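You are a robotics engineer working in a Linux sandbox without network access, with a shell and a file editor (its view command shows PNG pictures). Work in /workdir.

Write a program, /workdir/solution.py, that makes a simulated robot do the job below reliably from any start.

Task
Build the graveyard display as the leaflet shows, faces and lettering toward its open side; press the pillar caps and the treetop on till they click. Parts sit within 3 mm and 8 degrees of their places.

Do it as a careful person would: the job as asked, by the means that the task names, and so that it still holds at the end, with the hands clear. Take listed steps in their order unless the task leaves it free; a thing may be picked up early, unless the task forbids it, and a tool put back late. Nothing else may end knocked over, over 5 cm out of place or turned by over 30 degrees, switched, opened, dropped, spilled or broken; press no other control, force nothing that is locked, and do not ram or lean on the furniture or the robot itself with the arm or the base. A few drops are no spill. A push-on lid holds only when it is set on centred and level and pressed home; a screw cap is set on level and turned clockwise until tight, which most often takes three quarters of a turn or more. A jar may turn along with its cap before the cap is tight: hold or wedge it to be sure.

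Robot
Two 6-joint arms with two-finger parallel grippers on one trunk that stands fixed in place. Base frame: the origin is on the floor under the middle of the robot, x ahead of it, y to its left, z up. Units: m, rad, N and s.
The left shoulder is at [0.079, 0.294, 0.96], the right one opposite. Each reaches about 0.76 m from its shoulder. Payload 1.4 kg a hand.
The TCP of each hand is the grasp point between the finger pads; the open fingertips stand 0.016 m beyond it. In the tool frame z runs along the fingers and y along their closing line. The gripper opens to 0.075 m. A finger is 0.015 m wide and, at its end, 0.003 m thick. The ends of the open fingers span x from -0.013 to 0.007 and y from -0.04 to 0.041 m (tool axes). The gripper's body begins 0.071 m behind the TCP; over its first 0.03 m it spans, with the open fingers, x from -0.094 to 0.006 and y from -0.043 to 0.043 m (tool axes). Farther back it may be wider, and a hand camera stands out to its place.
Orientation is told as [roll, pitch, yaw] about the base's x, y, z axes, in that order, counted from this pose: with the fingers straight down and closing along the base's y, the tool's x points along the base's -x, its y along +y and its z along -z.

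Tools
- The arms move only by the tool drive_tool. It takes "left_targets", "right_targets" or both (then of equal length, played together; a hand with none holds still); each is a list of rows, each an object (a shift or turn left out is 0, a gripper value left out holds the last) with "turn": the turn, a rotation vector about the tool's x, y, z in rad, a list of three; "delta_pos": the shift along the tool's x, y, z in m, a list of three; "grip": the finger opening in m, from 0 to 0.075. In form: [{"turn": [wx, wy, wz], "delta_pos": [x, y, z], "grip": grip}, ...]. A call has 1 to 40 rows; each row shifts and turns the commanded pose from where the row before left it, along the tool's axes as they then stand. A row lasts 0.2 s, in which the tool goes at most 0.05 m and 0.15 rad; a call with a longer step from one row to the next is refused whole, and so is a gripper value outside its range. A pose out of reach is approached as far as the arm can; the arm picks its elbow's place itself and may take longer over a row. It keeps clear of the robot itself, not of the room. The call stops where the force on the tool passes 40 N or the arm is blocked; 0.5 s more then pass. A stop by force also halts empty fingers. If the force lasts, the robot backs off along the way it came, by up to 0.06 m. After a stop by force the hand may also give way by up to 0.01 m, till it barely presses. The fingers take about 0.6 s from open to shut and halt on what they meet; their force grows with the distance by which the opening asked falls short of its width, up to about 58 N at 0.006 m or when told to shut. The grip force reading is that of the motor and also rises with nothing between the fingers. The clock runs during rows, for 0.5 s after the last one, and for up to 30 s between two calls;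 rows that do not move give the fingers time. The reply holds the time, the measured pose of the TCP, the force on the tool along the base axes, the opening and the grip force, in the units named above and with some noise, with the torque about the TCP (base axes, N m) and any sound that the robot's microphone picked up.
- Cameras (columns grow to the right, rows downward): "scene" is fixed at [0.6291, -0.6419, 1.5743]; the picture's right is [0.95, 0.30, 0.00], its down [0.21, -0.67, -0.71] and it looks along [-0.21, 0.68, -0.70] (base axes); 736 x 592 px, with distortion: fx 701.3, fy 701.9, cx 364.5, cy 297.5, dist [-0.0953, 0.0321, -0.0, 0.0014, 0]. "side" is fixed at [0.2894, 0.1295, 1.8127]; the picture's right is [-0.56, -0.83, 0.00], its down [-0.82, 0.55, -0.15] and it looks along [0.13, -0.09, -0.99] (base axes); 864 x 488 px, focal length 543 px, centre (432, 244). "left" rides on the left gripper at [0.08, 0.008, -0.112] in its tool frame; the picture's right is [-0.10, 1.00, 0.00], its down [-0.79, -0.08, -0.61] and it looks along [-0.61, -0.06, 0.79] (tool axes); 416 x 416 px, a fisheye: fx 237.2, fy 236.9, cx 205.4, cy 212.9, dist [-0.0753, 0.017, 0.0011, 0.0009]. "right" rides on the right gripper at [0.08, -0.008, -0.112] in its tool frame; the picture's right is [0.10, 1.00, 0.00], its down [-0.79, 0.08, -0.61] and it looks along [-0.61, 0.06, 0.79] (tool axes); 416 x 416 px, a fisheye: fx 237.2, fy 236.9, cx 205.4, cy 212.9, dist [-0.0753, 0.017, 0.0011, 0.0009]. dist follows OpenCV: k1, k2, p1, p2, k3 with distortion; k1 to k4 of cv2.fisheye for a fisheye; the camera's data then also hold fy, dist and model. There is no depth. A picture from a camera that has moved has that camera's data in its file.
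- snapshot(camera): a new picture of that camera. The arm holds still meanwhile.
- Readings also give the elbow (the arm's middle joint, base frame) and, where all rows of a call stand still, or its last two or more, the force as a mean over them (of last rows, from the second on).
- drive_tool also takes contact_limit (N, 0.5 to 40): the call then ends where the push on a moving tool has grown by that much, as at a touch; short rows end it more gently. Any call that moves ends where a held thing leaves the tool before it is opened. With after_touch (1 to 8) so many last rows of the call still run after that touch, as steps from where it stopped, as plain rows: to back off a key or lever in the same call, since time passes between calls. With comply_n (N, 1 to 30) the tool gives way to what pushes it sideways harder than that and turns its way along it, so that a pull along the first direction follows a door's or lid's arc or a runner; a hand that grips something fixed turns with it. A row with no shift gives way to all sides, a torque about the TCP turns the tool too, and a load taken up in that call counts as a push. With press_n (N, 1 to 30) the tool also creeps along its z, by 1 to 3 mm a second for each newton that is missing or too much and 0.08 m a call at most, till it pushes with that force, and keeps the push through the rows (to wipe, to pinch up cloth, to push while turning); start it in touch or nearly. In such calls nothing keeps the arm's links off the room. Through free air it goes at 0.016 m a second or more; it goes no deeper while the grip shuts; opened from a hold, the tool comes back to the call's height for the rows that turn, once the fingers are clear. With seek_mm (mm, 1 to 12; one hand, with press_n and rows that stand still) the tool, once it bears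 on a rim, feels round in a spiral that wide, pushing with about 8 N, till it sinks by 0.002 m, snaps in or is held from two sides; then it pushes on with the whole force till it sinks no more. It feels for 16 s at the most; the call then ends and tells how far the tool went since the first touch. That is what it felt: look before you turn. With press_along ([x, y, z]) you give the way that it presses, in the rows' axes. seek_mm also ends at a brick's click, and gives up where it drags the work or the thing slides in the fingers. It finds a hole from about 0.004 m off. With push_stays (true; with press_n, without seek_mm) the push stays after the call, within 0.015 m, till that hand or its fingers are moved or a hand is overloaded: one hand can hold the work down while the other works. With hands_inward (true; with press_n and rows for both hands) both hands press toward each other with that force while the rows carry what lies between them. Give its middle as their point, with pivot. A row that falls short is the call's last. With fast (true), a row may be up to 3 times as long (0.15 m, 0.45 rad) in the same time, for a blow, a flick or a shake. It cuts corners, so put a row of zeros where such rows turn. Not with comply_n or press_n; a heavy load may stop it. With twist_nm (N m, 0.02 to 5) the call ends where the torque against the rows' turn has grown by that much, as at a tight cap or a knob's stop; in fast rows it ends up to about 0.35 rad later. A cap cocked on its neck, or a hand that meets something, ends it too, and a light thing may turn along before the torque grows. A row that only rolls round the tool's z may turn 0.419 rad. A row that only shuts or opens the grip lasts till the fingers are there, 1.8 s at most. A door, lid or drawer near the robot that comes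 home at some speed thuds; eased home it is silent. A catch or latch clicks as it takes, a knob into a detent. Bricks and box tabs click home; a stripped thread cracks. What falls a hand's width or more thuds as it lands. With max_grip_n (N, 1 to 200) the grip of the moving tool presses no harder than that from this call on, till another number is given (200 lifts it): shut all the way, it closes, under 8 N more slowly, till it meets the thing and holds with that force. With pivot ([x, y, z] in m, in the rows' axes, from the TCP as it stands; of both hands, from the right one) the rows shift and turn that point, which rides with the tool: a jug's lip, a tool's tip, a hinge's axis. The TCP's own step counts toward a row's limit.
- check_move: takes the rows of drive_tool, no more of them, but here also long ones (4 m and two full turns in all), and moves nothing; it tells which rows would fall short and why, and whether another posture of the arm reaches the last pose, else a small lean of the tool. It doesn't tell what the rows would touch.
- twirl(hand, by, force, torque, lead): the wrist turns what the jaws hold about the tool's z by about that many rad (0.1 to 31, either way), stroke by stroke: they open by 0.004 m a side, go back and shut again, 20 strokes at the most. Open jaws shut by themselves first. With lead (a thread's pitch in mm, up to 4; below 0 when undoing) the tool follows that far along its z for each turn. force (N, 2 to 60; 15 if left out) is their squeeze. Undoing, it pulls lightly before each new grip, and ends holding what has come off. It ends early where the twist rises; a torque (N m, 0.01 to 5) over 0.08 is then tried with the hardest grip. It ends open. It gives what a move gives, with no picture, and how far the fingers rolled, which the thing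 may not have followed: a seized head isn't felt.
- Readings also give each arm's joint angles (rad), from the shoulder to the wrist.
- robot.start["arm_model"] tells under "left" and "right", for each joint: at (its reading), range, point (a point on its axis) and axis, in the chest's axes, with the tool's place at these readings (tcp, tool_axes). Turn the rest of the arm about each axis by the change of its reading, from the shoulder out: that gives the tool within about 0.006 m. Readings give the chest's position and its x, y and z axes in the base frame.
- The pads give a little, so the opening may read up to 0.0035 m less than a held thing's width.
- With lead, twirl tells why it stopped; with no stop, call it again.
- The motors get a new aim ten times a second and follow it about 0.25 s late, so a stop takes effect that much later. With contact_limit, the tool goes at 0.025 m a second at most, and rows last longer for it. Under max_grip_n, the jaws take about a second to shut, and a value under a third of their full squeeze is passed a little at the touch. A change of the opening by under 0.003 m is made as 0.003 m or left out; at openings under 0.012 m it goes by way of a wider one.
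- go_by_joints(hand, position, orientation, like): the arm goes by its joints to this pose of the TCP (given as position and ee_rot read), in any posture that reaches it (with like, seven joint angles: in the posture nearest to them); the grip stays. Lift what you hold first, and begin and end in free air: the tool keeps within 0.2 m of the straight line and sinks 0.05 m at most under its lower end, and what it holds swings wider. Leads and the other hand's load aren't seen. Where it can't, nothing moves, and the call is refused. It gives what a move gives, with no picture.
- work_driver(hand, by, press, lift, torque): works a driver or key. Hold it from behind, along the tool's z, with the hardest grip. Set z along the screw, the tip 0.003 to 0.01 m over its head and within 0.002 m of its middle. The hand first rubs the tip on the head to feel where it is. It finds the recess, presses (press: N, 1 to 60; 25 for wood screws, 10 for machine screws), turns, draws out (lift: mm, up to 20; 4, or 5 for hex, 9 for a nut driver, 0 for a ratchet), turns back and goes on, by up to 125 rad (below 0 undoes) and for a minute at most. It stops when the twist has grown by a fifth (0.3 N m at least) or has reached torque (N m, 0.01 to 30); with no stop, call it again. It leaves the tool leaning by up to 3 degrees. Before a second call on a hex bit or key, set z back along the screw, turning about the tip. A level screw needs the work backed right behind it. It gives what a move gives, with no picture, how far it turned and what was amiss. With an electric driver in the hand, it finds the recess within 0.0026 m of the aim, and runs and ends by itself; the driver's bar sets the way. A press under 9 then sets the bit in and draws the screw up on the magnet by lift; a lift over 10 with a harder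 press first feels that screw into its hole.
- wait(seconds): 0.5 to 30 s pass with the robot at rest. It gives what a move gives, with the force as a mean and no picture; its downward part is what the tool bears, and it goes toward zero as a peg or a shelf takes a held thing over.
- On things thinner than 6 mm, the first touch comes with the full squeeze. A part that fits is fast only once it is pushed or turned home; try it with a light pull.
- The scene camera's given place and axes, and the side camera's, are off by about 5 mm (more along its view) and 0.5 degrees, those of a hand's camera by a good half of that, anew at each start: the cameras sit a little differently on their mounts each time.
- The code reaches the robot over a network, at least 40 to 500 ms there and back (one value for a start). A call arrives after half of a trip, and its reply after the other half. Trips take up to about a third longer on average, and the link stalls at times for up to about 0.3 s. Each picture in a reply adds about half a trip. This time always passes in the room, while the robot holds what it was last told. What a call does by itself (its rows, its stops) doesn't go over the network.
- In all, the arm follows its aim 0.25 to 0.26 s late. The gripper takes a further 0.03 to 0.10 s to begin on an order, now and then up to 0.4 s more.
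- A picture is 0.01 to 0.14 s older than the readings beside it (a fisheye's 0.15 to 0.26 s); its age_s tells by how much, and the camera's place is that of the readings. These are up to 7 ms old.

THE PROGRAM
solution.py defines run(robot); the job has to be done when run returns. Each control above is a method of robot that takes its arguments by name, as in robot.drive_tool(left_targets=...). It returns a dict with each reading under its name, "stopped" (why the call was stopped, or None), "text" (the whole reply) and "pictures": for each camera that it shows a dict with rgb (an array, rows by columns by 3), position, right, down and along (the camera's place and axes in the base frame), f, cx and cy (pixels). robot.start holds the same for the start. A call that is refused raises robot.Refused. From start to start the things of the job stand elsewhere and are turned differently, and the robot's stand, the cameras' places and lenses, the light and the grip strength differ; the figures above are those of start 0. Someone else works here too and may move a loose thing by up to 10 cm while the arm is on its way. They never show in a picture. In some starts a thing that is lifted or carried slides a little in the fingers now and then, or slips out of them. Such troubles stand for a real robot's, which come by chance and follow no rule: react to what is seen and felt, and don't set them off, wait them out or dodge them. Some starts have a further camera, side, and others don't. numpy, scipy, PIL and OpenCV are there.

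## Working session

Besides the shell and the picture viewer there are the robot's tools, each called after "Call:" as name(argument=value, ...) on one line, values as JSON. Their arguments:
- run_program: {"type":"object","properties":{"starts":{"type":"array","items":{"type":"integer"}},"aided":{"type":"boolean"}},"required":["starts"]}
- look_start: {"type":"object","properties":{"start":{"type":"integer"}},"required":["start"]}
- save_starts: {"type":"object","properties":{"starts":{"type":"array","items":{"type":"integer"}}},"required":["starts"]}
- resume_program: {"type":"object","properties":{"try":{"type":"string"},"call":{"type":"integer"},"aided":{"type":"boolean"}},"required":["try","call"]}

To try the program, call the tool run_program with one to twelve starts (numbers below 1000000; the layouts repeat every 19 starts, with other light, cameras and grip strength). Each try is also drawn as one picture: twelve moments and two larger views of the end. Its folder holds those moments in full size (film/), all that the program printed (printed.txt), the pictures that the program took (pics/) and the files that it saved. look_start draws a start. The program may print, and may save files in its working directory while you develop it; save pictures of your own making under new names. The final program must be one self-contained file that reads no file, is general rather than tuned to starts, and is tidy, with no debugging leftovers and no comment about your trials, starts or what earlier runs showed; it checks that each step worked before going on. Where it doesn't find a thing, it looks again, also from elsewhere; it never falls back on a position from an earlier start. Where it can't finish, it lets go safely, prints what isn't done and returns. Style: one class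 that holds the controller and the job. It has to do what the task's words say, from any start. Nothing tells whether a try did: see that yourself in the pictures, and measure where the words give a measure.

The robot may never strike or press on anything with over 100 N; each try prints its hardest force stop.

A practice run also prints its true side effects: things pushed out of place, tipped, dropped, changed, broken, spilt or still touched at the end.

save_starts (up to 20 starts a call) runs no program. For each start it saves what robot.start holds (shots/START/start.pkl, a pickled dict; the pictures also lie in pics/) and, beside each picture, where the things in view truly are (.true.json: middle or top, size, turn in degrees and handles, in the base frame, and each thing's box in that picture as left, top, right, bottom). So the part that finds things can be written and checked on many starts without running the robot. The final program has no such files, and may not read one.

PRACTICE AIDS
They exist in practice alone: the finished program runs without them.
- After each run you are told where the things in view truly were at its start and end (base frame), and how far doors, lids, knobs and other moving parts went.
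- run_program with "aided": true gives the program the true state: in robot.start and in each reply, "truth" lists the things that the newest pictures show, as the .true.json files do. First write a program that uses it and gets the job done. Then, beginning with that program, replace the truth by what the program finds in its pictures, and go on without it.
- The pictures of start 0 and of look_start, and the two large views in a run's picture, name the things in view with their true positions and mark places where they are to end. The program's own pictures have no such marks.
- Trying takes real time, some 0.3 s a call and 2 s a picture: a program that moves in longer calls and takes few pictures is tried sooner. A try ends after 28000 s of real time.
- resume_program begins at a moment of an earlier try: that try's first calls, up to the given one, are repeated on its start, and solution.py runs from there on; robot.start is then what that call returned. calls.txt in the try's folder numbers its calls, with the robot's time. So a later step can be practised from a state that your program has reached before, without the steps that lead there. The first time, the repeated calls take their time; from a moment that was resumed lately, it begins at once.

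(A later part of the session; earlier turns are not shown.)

Call:
run_program(starts=[360,361,362,363,364,365,366,367,368,369,370,371])

```text
start 360: the program ran to its end; ended at 1256 s after 601 calls; force stops 0; side effects: none; picture: runs/074_start360/film.png
truly, at the start (base frame, m): display plinth middle [0.532, 0.053, 0.753], turned -88.0 degrees; stone pillar middle [0.433, 0.291, 0.772], turned -168.0 degrees; stone pillar middle [0.696, 0.331, 0.772], turned -170.0 degrees; stone pillar middle [0.329, 0.241, 0.772], turned 118.0 degrees; stone pillar middle [0.42, 0.243, 0.772], turned 129.0 degrees; fence panel middle [0.585, 0.255, 0.766], turned -90.0 degrees; fence panel middle [0.547, 0.255, 0.766], turned -90.0 degrees; fence panel middle [0.509, 0.255, 0.766], turned -90.0 degrees; headstone middle [0.39, -0.119, 0.767], turned 172.0 degrees; stone cross middle [0.55, -0.141, 0.773], turned -90.0 degrees; tree trunk middle [0.55, -0.195, 0.78], turned -90.0 degrees; moss mound middle [0.377, -0.012, 0.753], turned -31.0 degrees; orange model pumpkin middle [0.436, -0.174, 0.755], turned 153.0 degrees; yellow model pumpkin middle [0.334, -0.124, 0.752], turned 95.0 degrees; model ghost middle [0.449, 0.19, 0.76], turned -137.0 degrees; tiny doll middle [0.594, -0.071, 0.762], turned -107.0 degrees
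truly, at the end (base frame, m): display plinth middle [0.439, 0.047, 0.753], turned -87.0 degrees; stone pillar middle [0.368, 0.112, 0.776], turned -177.0 degrees; stone pillar middle [0.375, -0.024, 0.776], turned 93.0 degrees; stone pillar middle [0.504, 0.119, 0.776], turned -177.0 degrees; stone pillar middle [0.511, -0.017, 0.776], turned 92.0 degrees; fence panel middle [0.443, -0.021, 0.778], turned 3.0 degrees; fence panel middle [0.437, 0.115, 0.778], turned 3.0 degrees; fence panel middle [0.508, 0.051, 0.778], turned -87.0 degrees; headstone middle [0.478, 0.045, 0.771], turned -88.0 degrees; stone cross middle [0.479, 0.007, 0.773], turned -87.0 degrees; tree trunk middle [0.474, 0.085, 0.779], turned -63.0 degrees; moss mound middle [0.443, 0.044, 0.757], turned 93.0 degrees; orange model pumpkin middle [0.436, 0.007, 0.771], turned 141.0 degrees; yellow model pumpkin middle [0.396, 0.081, 0.768], turned -57.0 degrees; model ghost middle [0.436, 0.085, 0.776], turned -90.0 degrees; tiny doll middle [0.391, 0.04, 0.778], turned -88.0 degrees
Setback: the cap is not where it was.
The graveyard display is built.

start 361: the program ran to its end; ended at 1437 s after 644 calls; force stops 0; side effects: none; picture: runs/074_start361/film.png
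truly, at the start (base frame, m): display plinth middle [0.567, 0.063, 0.753], turned -90.0 degrees; stone pillar middle [0.355, 0.227, 0.772], turned 8.0 degrees; stone pillar middle [0.445, 0.305, 0.772], turned 159.0 degrees; stone pillar middle [0.509, 0.186, 0.772], turned 110.0 degrees; stone pillar middle [0.401, 0.273, 0.772], turned 6.0 degrees; fence panel middle [0.635, 0.255, 0.766], turned -90.0 degrees; fence panel middle [0.597, 0.255, 0.766], turned -90.0 degrees; fence panel middle [0.559, 0.255, 0.766], turned -90.0 degrees; headstone middle [0.524, -0.148, 0.767], turned -7.0 degrees; stone cross middle [0.6, -0.141, 0.773], turned -90.0 degrees; tree trunk middle [0.6, -0.195, 0.78], turned -90.0 degrees; moss mound middle [0.517, -0.09, 0.753], turned -38.0 degrees; orange model pumpkin middle [0.456, -0.201, 0.755], turned -29.0 degrees; yellow model pumpkin middle [0.404, 0.213, 0.752], turned -120.0 degrees; model ghost middle [0.388, -0.084, 0.76], turned -57.0 degrees; tiny doll middle [0.715, -0.146, 0.762], turned -45.0 degrees
truly, at the end (base frame, m): display plinth middle [0.44, 0.031, 0.753], turned -87.0 degrees; stone pillar middle [0.369, 0.096, 0.776], turned 3.0 degrees; stone pillar middle [0.511, -0.034, 0.776], turned -177.0 degrees; stone pillar middle [0.375, -0.04, 0.776], turned 3.0 degrees; stone pillar middle [0.505, 0.102, 0.776], turned 3.0 degrees; fence panel middle [0.443, -0.037, 0.778], turned 3.0 degrees; fence panel middle [0.438, 0.099, 0.778], turned 2.0 degrees; fence panel middle [0.508, 0.034, 0.778], turned -87.0 degrees; headstone middle [0.478, 0.029, 0.771], turned -87.0 degrees; stone cross middle [0.48, -0.009, 0.773], turned -87.0 degrees; tree trunk middle [0.475, 0.068, 0.779], turned -64.0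 degrees; moss mound middle [0.445, 0.027, 0.757], turned 93.0 degrees; orange model pumpkin middle [0.436, -0.01, 0.771], turned 11.0 degrees; yellow model pumpkin middle [0.397, 0.065, 0.768], turned 179.0 degrees; model ghost middle [0.437, 0.069, 0.776], turned -87.0 degrees; tiny doll middle [0.392, 0.023, 0.778], turned -87.0 degrees
The graveyard display is built.

start 362: the program ran to its end; ended at 1467 s after 581 calls; force stops 0; side effects: none; picture: runs/074_start362/film.png
truly, at the start (base frame, m): display plinth middle [0.456, 0.021, 0.753], turned -91.0 degrees; stone pillar middle [0.563, 0.245, 0.772], turned 86.0 degrees; stone pillar middle [0.279, 0.262, 0.772], turned -115.0 degrees; stone pillar middle [0.284, 0.193, 0.772], turned 37.0 degrees; stone pillar middle [0.339, 0.22, 0.772], turned 169.0 degrees; fence panel middle [0.535, 0.205, 0.766], turned -90.0 degrees; fence panel middle [0.497, 0.205, 0.766], turned -90.0 degrees; fence panel middle [0.459, 0.205, 0.766], turned -90.0 degrees; headstone middle [0.567, -0.131, 0.767], turned 146.0 degrees; stone cross middle [0.5, -0.191, 0.773], turned -90.0 degrees; tree trunk middle [0.5, -0.245, 0.78], turned -90.0 degrees; moss mound middle [0.275, -0.075, 0.753], turned -167.0 degrees; orange model pumpkin middle [0.354, -0.195, 0.755], turned -104.0 degrees; yellow model pumpkin middle [0.636, -0.271, 0.752], turned 127.0 degrees; model ghost middle [0.391, -0.1, 0.76], turned 51.0 degrees; tiny doll middle [0.3, -0.212, 0.762], turned 9.0 degrees
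truly, at the end (base frame, m): display plinth middle [0.456, 0.02, 0.753], turned -91.0 degrees; stone pillar middle [0.386, -0.046, 0.776], turned 89.0 degrees; stone pillar middle [0.389, 0.09, 0.776], turned 88.0 degrees; stone pillar middle [0.522, -0.05, 0.776], turned -91.0 degrees; stone pillar middle [0.525, 0.087, 0.776], turned -91.0 degrees; fence panel middle [0.454, -0.048, 0.778], turned -2.0 degrees; fence panel middle [0.457, 0.088, 0.778], turned -1.0 degrees; fence panel middle [0.524, 0.018, 0.778], turned -92.0 degrees; headstone middle [0.494, 0.016, 0.771], turned -91.0 degrees; stone cross middle [0.493, -0.022, 0.773], turned -91.0 degrees; tree trunk middle [0.493, 0.055, 0.779], turned -52.0 degrees; moss mound middle [0.46, 0.016, 0.757], turned -91.0 degrees; orange model pumpkin middle [0.448, -0.021, 0.771], turned -62.0 degrees; yellow model pumpkin middle [0.415, 0.057, 0.768], turned 170.0 degrees; model ghost middle [0.454, 0.058, 0.776], turned -88.0 degrees; tiny doll middle [0.406, 0.015, 0.778], turned -91.0 degrees
Setback: the fingers do not get to the cap.
The graveyard display is built.

start 363: the program ran to its end; ended at 1363 s after 616 calls; force stops 0; side effects: none; picture: runs/074_start363/film.png
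truly, at the start (base frame, m): display plinth middle [0.498, 0.115, 0.753], turned -92.0 degrees; stone pillar middle [0.278, 0.394, 0.772], turned 77.0 degrees; stone pillar middle [0.293, 0.256, 0.772], turned 135.0 degrees; stone pillar middle [0.368, 0.201, 0.772], turned -70.0 degrees; stone pillar middle [0.356, 0.293, 0.772], turned 171.0 degrees; fence panel middle [0.535, 0.305, 0.766], turned -90.0 degrees; fence panel middle [0.497, 0.305, 0.766], turned -90.0 degrees; fence panel middle [0.459, 0.305, 0.766], turned -90.0 degrees; headstone middle [0.546, -0.015, 0.745], turned -30.0 degrees; stone cross middle [0.5, -0.091, 0.773], turned -90.0 degrees; tree trunk middle [0.5, -0.145, 0.78], turned -90.0 degrees; moss mound middle [0.307, 0.011, 0.753], turned -82.0 degrees; orange model pumpkin middle [0.304, 0.173, 0.755], turned -43.0 degrees; yellow model pumpkin middle [0.308, 0.062, 0.752], turned -43.0 degrees; model ghost middle [0.361, 0.032, 0.76], turned 139.0 degrees; tiny doll middle [0.287, -0.097, 0.762], turned 135.0 degrees
truly, at the end (base frame, m): display plinth middle [0.498, 0.115, 0.753], turned -92.0 degrees; stone pillar middle [0.564, 0.044, 0.776], turned -2.0 degrees; stone pillar middle [0.428, 0.049, 0.776], turned 88.0 degrees; stone pillar middle [0.569, 0.181, 0.776], turned -2.0 degrees; stone pillar middle [0.433, 0.185, 0.776], turned 88.0 degrees; fence panel middle [0.496, 0.046, 0.778], turned 178.0 degrees; fence panel middle [0.501, 0.182, 0.778], turned -2.0 degrees; fence panel middle [0.566, 0.112, 0.778], turned -92.0 degrees; headstone middle [0.536, 0.109, 0.771], turned -92.0 degrees; stone cross middle [0.535, 0.071, 0.773], turned -92.0 degrees; tree trunk middle [0.535, 0.149, 0.779], turned -59.0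 degrees; moss mound middle [0.501, 0.111, 0.757], turned -92.0 degrees; orange model pumpkin middle [0.49, 0.074, 0.771], turned -88.0 degrees; yellow model pumpkin middle [0.457, 0.152, 0.768], turned -60.0 degrees; model ghost middle [0.497, 0.153, 0.776], turned -91.0 degrees; tiny doll middle [0.45, 0.11, 0.778], turned -93.0 degrees
The graveyard display is built.

start 364: the program ran to its end; ended at 1243 s after 579 calls; force stops 0; side effects: none; picture: runs/074_start364/film.png
truly, at the start (base frame, m): display plinth middle [0.494, 0.046, 0.753], turned -89.0 degrees; stone pillar middle [0.405, 0.186, 0.772], turned -5.0 degrees; stone pillar middle [0.285, 0.21, 0.772], turned -171.0 degrees; stone pillar middle [0.321, 0.288, 0.772], turned -166.0 degrees; stone pillar middle [0.267, 0.292, 0.772], turned 152.0 degrees; fence panel middle [0.535, 0.255, 0.766], turned -90.0 degrees; fence panel middle [0.497, 0.255, 0.766], turned -90.0 degrees; fence panel middle [0.459, 0.255, 0.766], turned -90.0 degrees; headstone middle [0.425, -0.131, 0.767], turned 92.0 degrees; stone cross middle [0.5, -0.141, 0.773], turned -90.0 degrees; tree trunk middle [0.5, -0.195, 0.78], turned -90.0 degrees; moss mound middle [0.274, -0.113, 0.753], turned -52.0 degrees; orange model pumpkin middle [0.325, -0.113, 0.755], turned -89.0 degrees; yellow model pumpkin middle [0.403, -0.198, 0.752], turned -156.0 degrees; model ghost middle [0.368, -0.076, 0.76], turned -90.0 degrees; tiny doll middle [0.572, -0.122, 0.762], turned -49.0 degrees
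truly, at the end (base frame, m): display plinth middle [0.494, 0.046, 0.753], turned -89.0 degrees; stone pillar middle [0.561, 0.115, 0.776], turned 1.0 degrees; stone pillar middle [0.562, -0.021, 0.776], turned 91.0 degrees; stone pillar middle [0.425, 0.114, 0.776], turned -179.0 degrees; stone pillar middle [0.426, -0.023, 0.776], turned 91.0 degrees; fence panel middle [0.494, -0.022, 0.778], turned 0.0 degrees; fence panel middle [0.493, 0.114, 0.778], turned 1.0 degrees; fence panel middle [0.562, 0.047, 0.778], turned -90.0 degrees; headstone middle [0.532, 0.043, 0.771], turned -89.0 degrees; stone cross middle [0.532, 0.005, 0.773], turned -91.0 degrees; tree trunk middle [0.529, 0.082, 0.779], turned -67.0 degrees; moss mound middle [0.498, 0.042, 0.757], turned -89.0 degrees; orange model pumpkin middle [0.488, 0.005, 0.771], turned 111.0 degrees; yellow model pumpkin middle [0.452, 0.082, 0.768], turned -122.0 degrees; model ghost middle [0.491, 0.084, 0.776], turned -91.0 degrees; tiny doll middle [0.446, 0.04, 0.778], turned -90.0 degrees
The graveyard display is built.

start 365: the program ran to its end; ended at 1350 s after 612 calls; force stops 0; side effects: none; picture: runs/074_start365/film.png
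truly, at the start (base frame, m): display plinth middle [0.52, 0.167, 0.753], turned -92.0 degrees; stone pillar middle [0.385, 0.191, 0.772], turned 154.0 degrees; stone pillar middle [0.327, 0.304, 0.772], turned -155.0 degrees; stone pillar middle [0.44, 0.357, 0.772], turned -11.0 degrees; stone pillar middle [0.617, 0.284, 0.772], turned -142.0 degrees; fence panel middle [0.585, 0.355, 0.766], turned -90.0 degrees; fence panel middle [0.547, 0.355, 0.766], turned -90.0 degrees; fence panel middle [0.509, 0.355, 0.766], turned -90.0 degrees; headstone middle [0.495, 0.009, 0.767], turned 91.0 degrees; stone cross middle [0.55, -0.041, 0.773], turned -90.0 degrees; tree trunk middle [0.55, -0.095, 0.78], turned -90.0 degrees; moss mound middle [0.433, -0.12, 0.753], turned -119.0 degrees; orange model pumpkin middle [0.369, -0.081, 0.755], turned 141.0 degrees; yellow model pumpkin middle [0.345, -0.002, 0.752], turned -145.0 degrees; model ghost middle [0.351, 0.15, 0.76], turned -175.0 degrees; tiny doll middle [0.591, 0.04, 0.762], turned -76.0 degrees
truly, at the end (base frame, m): display plinth middle [0.48, 0.192, 0.753], turned -93.0 degrees; stone pillar middle [0.415, 0.263, 0.776], turned -3.0 degrees; stone pillar middle [0.551, 0.257, 0.776], turned -93.0 degrees; stone pillar middle [0.544, 0.121, 0.776], turned -3.0 degrees; stone pillar middle [0.408, 0.128, 0.776], turned 178.0 degrees; fence panel middle [0.476, 0.124, 0.778], turned 177.0 degrees; fence panel middle [0.483, 0.259, 0.778], turned 177.0 degrees; fence panel middle [0.547, 0.188, 0.778], turned 87.0 degrees; headstone middle [0.517, 0.186, 0.771], turned -92.0 degrees; stone cross middle [0.516, 0.148, 0.773], turned -93.0 degrees; tree trunk middle [0.518, 0.226, 0.779], turned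 -75.0 degrees; moss mound middle [0.483, 0.188, 0.757], turned -93.0 degrees; orange model pumpkin middle [0.471, 0.151, 0.771], turned 163.0 degrees; yellow model pumpkin middle [0.439, 0.23, 0.768], turned 57.0 degrees; model ghost middle [0.479, 0.23, 0.776], turned -87.0 degrees; tiny doll middle [0.431, 0.188, 0.778], turned -93.0 degrees
The graveyard display is built.

start 366: the program ran to its end; ended at 1782 s after 737 calls; force stops 0; side effects: none; picture: runs/074_start366/film.png
truly, at the start (base frame, m): display plinth middle [0.589, 0.019, 0.753], turned -84.0 degrees; stone pillar middle [0.446, 0.264, 0.772], turned 17.0 degrees; stone pillar middle [0.463, 0.009, 0.772], turned -19.0 degrees; stone pillar middle [0.461, 0.156, 0.772], turned 29.0 degrees; stone pillar middle [0.429, 0.196, 0.772], turned -172.0 degrees; fence panel middle [0.635, 0.205, 0.766], turned -90.0 degrees; fence panel middle [0.597, 0.205, 0.766], turned -90.0 degrees; fence panel middle [0.559, 0.205, 0.766], turned -90.0 degrees; headstone middle [0.712, -0.264, 0.767], turned -148.0 degrees; stone cross middle [0.6, -0.191, 0.773], turned -90.0 degrees; tree trunk middle [0.6, -0.245, 0.78], turned -90.0 degrees; moss mound middle [0.458, -0.101, 0.753], turned 85.0 degrees; orange model pumpkin middle [0.39, -0.07, 0.755], turned 146.0 degrees; yellow model pumpkin middle [0.485, -0.268, 0.752], turned -168.0 degrees; model ghost middle [0.658, -0.222, 0.76], turned -119.0 degrees; tiny doll middle [0.655, -0.303, 0.762], turned -24.0 degrees
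truly, at the end (base frame, m): display plinth middle [0.448, 0.01, 0.753], turned -84.0 degrees; stone pillar middle [0.524, -0.05, 0.776], turned 7.0 degrees; stone pillar middle [0.389, -0.065, 0.776], turned -84.0 degrees; stone pillar middle [0.373, 0.07, 0.776], turned 6.0 degrees; stone pillar middle [0.509, 0.085, 0.776], turned -173.0 degrees; fence panel middle [0.456, -0.058, 0.778], turned 6.0 degrees; fence panel middle [0.44, 0.077, 0.778], turned 6.0 degrees; fence panel middle [0.516, 0.017, 0.778], turned -84.0 degrees; headstone middle [0.487, 0.01, 0.771], turned -85.0 degrees; stone cross middle [0.491, -0.027, 0.773], turned -84.0 degrees; tree trunk middle [0.48, 0.05, 0.779], turned -59.0 degrees; moss mound middle [0.453, 0.006, 0.757], turned 96.0 degrees; orange model pumpkin middle [0.447, -0.032, 0.771], turned 135.0 degrees; yellow model pumpkin middle [0.403, 0.041, 0.768], turned 48.0 degrees; model ghost middle [0.443, 0.048, 0.776], turned -83.0 degrees; tiny doll middle [0.401, -0.002, 0.778], turned -83.0 degrees
Setback: the headstone does not go in.
The graveyard display is built.

start 367: the program ran to its end; ended at 1644 s after 813 calls; force stops 0; side effects: none; picture: runs/074_start367/film.png
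truly, at the start (base frame, m): display plinth middle [0.574, 0.132, 0.753], turned -89.0 degrees; stone pillar middle [0.425, 0.283, 0.772], turned 27.0 degrees; stone pillar middle [0.457, 0.176, 0.772], turned 67.0 degrees; stone pillar middle [0.706, 0.357, 0.772], turned -50.0 degrees; stone pillar middle [0.458, 0.242, 0.772], turned -128.0 degrees; fence panel middle [0.635, 0.305, 0.766], turned -90.0 degrees; fence panel middle [0.597, 0.305, 0.766], turned -90.0 degrees; fence panel middle [0.559, 0.305, 0.766], turned -90.0 degrees; headstone middle [0.645, -0.223, 0.767], turned -15.0 degrees; stone cross middle [0.6, -0.091, 0.773], turned -90.0 degrees; tree trunk middle [0.6, -0.145, 0.78], turned -90.0 degrees; moss mound middle [0.649, -0.002, 0.753], turned -114.0 degrees; orange model pumpkin middle [0.52, 0.252, 0.755], turned 160.0 degrees; yellow model pumpkin middle [0.476, 0.337, 0.752], turned 94.0 degrees; model ghost middle [0.738, -0.182, 0.76], turned 156.0 degrees; tiny doll middle [0.449, 0.011, 0.762], turned -155.0 degrees
truly, at the end (base frame, m): display plinth middle [0.438, 0.127, 0.753], turned -87.0 degrees; stone pillar middle [0.509, 0.061, 0.776], turned 2.0 degrees; stone pillar middle [0.503, 0.198, 0.776], turned -87.0 degrees; stone pillar middle [0.373, 0.056, 0.776], turned -88.0 degrees; stone pillar middle [0.368, 0.192, 0.776], turned 92.0 degrees; fence panel middle [0.441, 0.059, 0.778], turned 2.0 degrees; fence panel middle [0.435, 0.195, 0.778], turned -177.0 degrees; fence panel middle [0.506, 0.13, 0.778], turned 92.0 degrees; headstone middle [0.476, 0.124, 0.771], turned -88.0 degrees; stone cross middle [0.478, 0.087, 0.773], turned -88.0 degrees; tree trunk middle [0.473, 0.164, 0.779], turned -56.0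 degrees; moss mound middle [0.442, 0.123, 0.757], turned 92.0 degrees; orange model pumpkin middle [0.435, 0.085, 0.771], turned 134.0 degrees; yellow model pumpkin middle [0.394, 0.16, 0.768], turned 66.0 degrees; model ghost middle [0.435, 0.164, 0.776], turned -88.0 degrees; tiny doll middle [0.389, 0.119, 0.778], turned -88.0 degrees
Setback: the pillar does not go in.
The graveyard display is built.

start 368: the program ran to its end; ended at 1439 s after 709 calls; force stops 1, the hardest at 45 N; side effects: none; picture: runs/074_start368/film.png
truly, at the start (base frame, m): display plinth middle [0.609, 0.001, 0.753], turned -40.0 degrees; stone pillar middle [0.35, 0.056, 0.772], turned 129.0 degrees; stone pillar middle [0.537, 0.31, 0.772], turned -75.0 degrees; stone pillar middle [0.496, -0.08, 0.772], turned -39.0 degrees; stone pillar middle [0.377, 0.105, 0.772], turned 14.0 degrees; fence panel middle [0.516, 0.17, 0.766], turned -45.0 degrees; fence panel middle [0.489, 0.143, 0.766], turned -45.0 degrees; fence panel middle [0.462, 0.116, 0.766], turned -45.0 degrees; headstone middle [0.564, 0.166, 0.767], turned 111.0 degrees; stone cross middle [0.771, -0.135, 0.773], turned -45.0 degrees; tree trunk middle [0.81, -0.173, 0.78], turned -45.0 degrees; moss mound middle [0.427, -0.088, 0.753], turned -79.0 degrees; orange model pumpkin middle [0.559, -0.238, 0.755], turned 52.0 degrees; yellow model pumpkin middle [0.621, -0.224, 0.752], turned 99.0 degrees; model ghost middle [0.448, 0.022, 0.76], turned 160.0 degrees; tiny doll middle [0.581, -0.19, 0.762], turned 87.0 degrees
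truly, at the end (base frame, m): display plinth middle [0.493, -0.09, 0.753], turned -40.0 degrees; stone pillar middle [0.485, 0.006, 0.776], turned 140.0 degrees; stone pillar middle [0.501, -0.186, 0.776], turned -131.0 degrees; stone pillar middle [0.397, -0.098, 0.776], turned -40.0 degrees; stone pillar middle [0.589, -0.082, 0.776], turned -40.0 degrees; fence panel middle [0.482, 0.101, 0.772], turned -45.0 degrees; fence panel middle [0.441, -0.047, 0.778], turned -131.0 degrees; fence panel middle [0.537, -0.039, 0.778], turned -40.0 degrees; headstone middle [0.521, -0.064, 0.771], turned -40.0 degrees; stone cross middle [0.549, -0.088, 0.773], turned -39.0 degrees; tree trunk middle [0.489, -0.039, 0.779], turned 11.0 degrees; moss mound middle [0.499, -0.089, 0.757], turned 140.0 degrees; orange model pumpkin middle [0.52, -0.121, 0.771], turned -94.0 degrees; yellow model pumpkin middle [0.439, -0.098, 0.768], turned 146.0 degrees; model ghost middle [0.462, -0.067, 0.776], turned -44.0 degrees; tiny doll middle [0.466, -0.13, 0.778], turned -38.0 degrees
Setback: the cross does not go in.
Setback: the cross is not where it was.
Setback: the fence does not go in.
Setback: no way to move the fence.
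Setback: no way to move the fence.
Setback: no way to move the fence.
Setback: no way to move the fence.
Setback: no way to move the fence.
Setback: no way to move the fence.
Setback: no way to move the fence.
Setback: no way to move the fence.
Setback: no way to move the fence.
Setback: no way to move the fence.
Setback: no way to move the fence.
Setback: no way to move the fence.
Setback: no way to move the fence.
Setback: no way to move the fence.
Setback: no way to move the fence.
Setback: no way to move the fence.
Setback: no way to move the fence.
Setback: no way to move the fence.
Setback: no way to move the fence.
Setback: no way to move the fence.
Setback: no way to move the fence.
Setback: no way to move the fence.
Setback: no way to move the fence.
Setback: no way to move the fence.
Setback: no way to move the fence.
Setback: no way to move the fence.
Setback: no way to move the fence.
Setback: no way to move the fence.
Not done: right fence, back left cap, back right cap, front left cap, front right cap, treetop.

start 369: the program ran to its end; ended at 1374 s after 636 calls; force stops 0; side effects: none; picture: runs/074_start369/film.png
truly, at the start (base frame, m): display plinth middle [0.595, 0.121, 0.753], turned -93.0 degrees; stone pillar middle [0.419, 0.39, 0.772], turned 149.0 degrees; stone pillar middle [0.5, 0.363, 0.772], turned -5.0 degrees; stone pillar middle [0.464, 0.301, 0.772], turned -54.0 degrees; stone pillar middle [0.396, 0.236, 0.772], turned 110.0 degrees; fence panel middle [0.635, 0.305, 0.766], turned -90.0 degrees; fence panel middle [0.597, 0.305, 0.766], turned -90.0 degrees; fence panel middle [0.559, 0.305, 0.766], turned -90.0 degrees; headstone middle [0.454, -0.126, 0.767], turned -126.0 degrees;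 stone cross middle [0.6, -0.091, 0.773], turned -90.0 degrees; tree trunk middle [0.6, -0.145, 0.78], turned -90.0 degrees; moss mound middle [0.431, -0.07, 0.753], turned 176.0 degrees; orange model pumpkin middle [0.39, -0.019, 0.755], turned 92.0 degrees; yellow model pumpkin middle [0.468, 0.127, 0.752], turned -55.0 degrees; model ghost middle [0.543, 0.0, 0.76], turned -116.0 degrees; tiny doll middle [0.494, -0.02, 0.762], turned -154.0 degrees
truly, at the end (base frame, m): display plinth middle [0.453, 0.128, 0.753], turned -89.0 degrees; stone pillar middle [0.522, 0.06, 0.776], turned 90.0 degrees; stone pillar middle [0.386, 0.059, 0.776], turned 1.0 degrees; stone pillar middle [0.384, 0.195, 0.776], turned -90.0 degrees; stone pillar middle [0.521, 0.196, 0.776], turned 91.0 degrees; fence panel middle [0.454, 0.059, 0.778], turned -180.0 degrees; fence panel middle [0.453, 0.195, 0.778], turned -180.0 degrees; fence panel middle [0.521, 0.128, 0.778], turned 90.0 degrees; headstone middle [0.492, 0.124, 0.771], turned -90.0 degrees; stone cross middle [0.492, 0.086, 0.773], turned -90.0 degrees; tree trunk middle [0.49, 0.164, 0.779], turned -41.0 degrees; moss mound middle [0.458, 0.123, 0.757], turned 90.0 degrees; orange model pumpkin middle [0.447, 0.086, 0.771], turned 107.0 degrees; yellow model pumpkin middle [0.411, 0.163, 0.768], turned -62.0 degrees; model ghost middle [0.452, 0.165, 0.776], turned -90.0 degrees; tiny doll middle [0.405, 0.121, 0.778], turned -89.0 degrees
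The graveyard display is built.

start 370: the program ran to its end; ended at 1150 s after 455 calls; force stops 0; side effects: none; picture: runs/074_start370/film.png
truly, at the start (base frame, m): display plinth middle [0.615, 0.004, 0.753], turned -85.0 degrees; stone pillar middle [0.442, 0.208, 0.772], turned 154.0 degrees; stone pillar middle [0.534, 0.183, 0.772], turned 24.0 degrees; stone pillar middle [0.804, 0.235, 0.772], turned 28.0 degrees; stone pillar middle [0.491, 0.225, 0.772], turned -103.0 degrees; fence panel middle [0.685, 0.205, 0.766], turned -90.0 degrees; fence panel middle [0.647, 0.205, 0.766], turned -90.0 degrees; fence panel middle [0.609, 0.205, 0.766], turned -90.0 degrees; headstone middle [0.492, 0.065, 0.767], turned -175.0 degrees; stone cross middle [0.65, -0.191, 0.773], turned -90.0 degrees; tree trunk middle [0.65, -0.245, 0.78], turned -90.0 degrees; moss mound middle [0.531, -0.196, 0.753], turned -41.0 degrees; orange model pumpkin middle [0.438, -0.261, 0.755], turned -95.0 degrees; yellow model pumpkin middle [0.439, -0.032, 0.752], turned -13.0 degrees; model ghost middle [0.493, -0.012, 0.76], turned 170.0 degrees; tiny doll middle [0.569, -0.251, 0.762], turned -30.0 degrees
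truly, at the end (base frame, m): display plinth middle [0.486, 0.01, 0.753], turned -84.0 degrees; stone pillar middle [0.546, 0.085, 0.776], turned -174.0 degrees; stone pillar middle [0.411, 0.07, 0.776], turned 7.0 degrees; stone pillar middle [0.676, -0.022, 0.749], turned 140.0 degrees; stone pillar middle [0.561, -0.05, 0.776], turned -83.0 degrees; fence panel middle [0.685, 0.205, 0.766], turned -90.0 degrees; fence panel middle [0.647, 0.205, 0.766], turned -90.0 degrees; fence panel middle [0.609, 0.205, 0.766], turned -90.0 degrees; headstone middle [0.525, 0.01, 0.771], turned -83.0 degrees; stone cross middle [0.529, -0.028, 0.773], turned -84.0 degrees; tree trunk middle [0.518, 0.05, 0.779], turned -53.0 degrees; moss mound middle [0.491, 0.006, 0.757], turned 97.0 degrees; orange model pumpkin middle [0.485, -0.031, 0.771], turned 108.0 degrees; yellow model pumpkin middle [0.44, 0.041, 0.768], turned 158.0 degrees; model ghost middle [0.48, 0.048, 0.776], turned -84.0 degrees; tiny doll middle [0.439, -0.002, 0.778], turned -83.0 degrees
Setback: the arm did not get through.
Setback: no clear route.
Setback: the arm did not get through.
Setback: the arm did not get through.
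Setback: the arm did not get through.
Setback: the arm did not get through.
Setback: the arm did not get through.
Setback: the arm did not get through.
Setback: the arm did not get through.
Setback: the arm did not get through.
Setback: the arm did not get through.
Setback: the arm did not get through.
Setback: the arm did not get through.
Setback: the arm did not get through.
Setback: the arm did not get through.
Setback: the arm did not get through.
Setback: the arm did not get through.
Setback: the arm did not get through.
Setback: the arm did not get through.
Setback: the arm did not get through.
Setback: the arm did not get through.
Setback: the arm did not get through.
Setback: the arm did not get through.
Setback: the arm did not get through.
Setback: the arm did not get through.
Setback: the arm did not get through.
Setback: the arm did not get through.
Setback: the arm did not get through.
Setback: the arm did not get through.
Setback: the arm did not get through.
Setback: the arm did not get through.
Setback with the left arm: the arm did not get through.
Not done: front right pillar, back fence, left fence, right fence, back left cap, back right cap, front left cap, front right cap, treetop.

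start 371: the program ran to its end; ended at 2367 s after 886 calls; force stops 0; side effects: none; picture: runs/074_start371/film.png
truly, at the start (base frame, m): display plinth middle [0.645, 0.046, 0.753], turned -95.0 degrees; stone pillar middle [0.464, 0.19, 0.772], turned 2.0 degrees; stone pillar middle [0.523, 0.325, 0.772], turned 10.0 degrees; stone pillar middle [0.55, 0.267, 0.772], turned 120.0 degrees; stone pillar middle [0.525, 0.167, 0.772], turned -103.0 degrees; fence panel middle [0.685, 0.255, 0.766], turned -90.0 degrees; fence panel middle [0.647, 0.255, 0.766], turned -90.0 degrees; fence panel middle [0.609, 0.255, 0.766], turned -90.0 degrees; headstone middle [0.413, 0.189, 0.767], turned -87.0 degrees; stone cross middle [0.65, -0.141, 0.773], turned -90.0 degrees; tree trunk middle [0.65, -0.195, 0.78], turned -90.0 degrees; moss mound middle [0.472, 0.119, 0.753], turned 68.0 degrees; orange model pumpkin middle [0.528, -0.189, 0.755], turned -29.0 degrees; yellow model pumpkin middle [0.529, -0.086, 0.752], turned -163.0 degrees; model ghost middle [0.528, -0.136, 0.76], turned 107.0 degrees; tiny doll middle [0.71, -0.094, 0.762], turned -59.0 degrees
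truly, at the end (base frame, m): display plinth middle [0.495, 0.049, 0.753], turned -91.0 degrees; stone pillar middle [0.564, 0.116, 0.776], turned -1.0 degrees; stone pillar middle [0.562, -0.02, 0.776], turned -1.0 degrees; stone pillar middle [0.426, -0.018, 0.776], turned 89.0 degrees; stone pillar middle [0.428, 0.118, 0.776], turned 89.0 degrees; fence panel middle [0.496, 0.116, 0.778], turned -1.0 degrees; fence panel middle [0.493, -0.019, 0.778], turned -1.0 degrees; fence panel middle [0.563, 0.048, 0.778], turned -91.0 degrees; headstone middle [0.533, 0.044, 0.771], turned -91.0 degrees; stone cross middle [0.532, 0.006, 0.773], turned -91.0 degrees; tree trunk middle [0.531, 0.084, 0.779], turned -43.0 degrees; moss mound middle [0.499, 0.044, 0.757], turned 89.0 degrees; orange model pumpkin middle [0.488, 0.007, 0.771], turned 12.0 degrees; yellow model pumpkin middle [0.453, 0.085, 0.768], turned -135.0 degrees; model ghost middle [0.493, 0.087, 0.776], turned -87.0 degrees; tiny doll middle [0.445, 0.044, 0.778], turned -91.0 degrees
Setback: no way to move the yellow pumpkin.
Setback: no way to move the yellow pumpkin.
Setback: no way to move the headstone.
Setback: no way to move the headstone.
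Setback: the plinth is not where it was.
Setback: the plinth is not where it was.
The graveyard display is built.
```

```bash
cd /workdir; sed -n 395,455p runs/074_start370/calls.txt | cut -c1-150; cat tools/pic.py
```

```text
395 863.1 s snapshot
396 864.7 s drive_tool
397 867.2 s drive_tool
398 868.9 s drive_tool
399 870.8 s drive_tool
400 871.0 s snapshot
401 872.3 s drive_tool
402 874.4 s drive_tool
403 874.6 s snapshot
404 883.5 s drive_tool
405 883.7 s snapshot
406 885.3 s drive_tool
407 887.9 s drive_tool
408 889.2 s drive_tool
409 891.7 s drive_tool
410 893.4 s drive_tool
411 895.2 s drive_tool
412 897.0 s drive_tool
413 898.7 s drive_tool
414 901.0 s drive_tool
415 901.2 s snapshot
416 906.6 s drive_tool
417 916.1 s drive_tool
418 926.1 s drive_tool
419 933.2 s drive_tool
420 939.4 s drive_tool
421 948.5 s drive_tool
422 950.2 s drive_tool
423 956.3 s drive_tool
424 959.1 s drive_tool
425 960.9 s drive_tool
426 966.8 s drive_tool
427 969.9 s drive_tool
428 971.6 s drive_tool
429 975.5 s drive_tool
430 985.0 s drive_tool
431 991.7 s drive_tool
432 1001.8 s drive_tool
433 1008.5 s drive_tool
434 1014.9 s drive_tool
435 1025.9 s drive_tool
436 1036.9 s drive_tool
437 1042.5 s drive_tool
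438 1048.1 s drive_tool
439 1058.1 s drive_tool
440 1068.3 s drive_tool
441 1070.0 s drive_tool
442 1080.5 s drive_tool
443 1086.2 s drive_tool
444 1092.2 s drive_tool
445 1101.9 s drive_tool
446 1103.6 s drive_tool
447 1115.0 s drive_tool
448 1117.9 s drive_tool
449 1122.3 s drive_tool
450 1134.3 s drive_tool
451 1137.3 s drive_tool
452 1138.4 s drive_tool
453 1139.3 s drive_tool
454 1141.0 s drive_tool
455 1149.4 s drive_tool
import sys,glob,cv2,numpy as np
sys.path.insert(0,'/workdir/tools'); from tile import tile
# pic.py RUN call... : the pictures taken at these calls (snapshot calls), cropped
d='/workdir/runs/'+sys.argv[1]; snaps=[int(l.split()[0]) for l in open(d+'/calls.txt') if 'snapshot' in l]
fs=[f for f in sorted(glob.glob(d+'/pics/*.png'),key=lambda f:int(f.split('/')[-1].split('_')[0]) if f.split('/')[-1][0].isdigit() else 0) if '/000_' not in f and '_end' not in f]
full='full' in sys.argv; snaps=snaps[-len(fs):]; ims=[]; names=[]
for n in [int(x) for x in sys.argv[2:] if x!='full']:
    k=int(np.argmin(np.abs(np.array(snaps)-n))); im=cv2.imread(fs[k])[::-1,::-1]
    im=im if full else cv2.resize(im[120:340,100:320],None,fx=1.5,fy=1.5,interpolation=cv2.INTER_CUBIC)
    ims.append((255*(im/255.)**.7).astype('uint8')); names.append(str(snaps[k]))
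print(len(fs),len(snaps)); cv2.imwrite('/workdir/tmp/a.png',tile(ims,4 if not full else 3,names))
```

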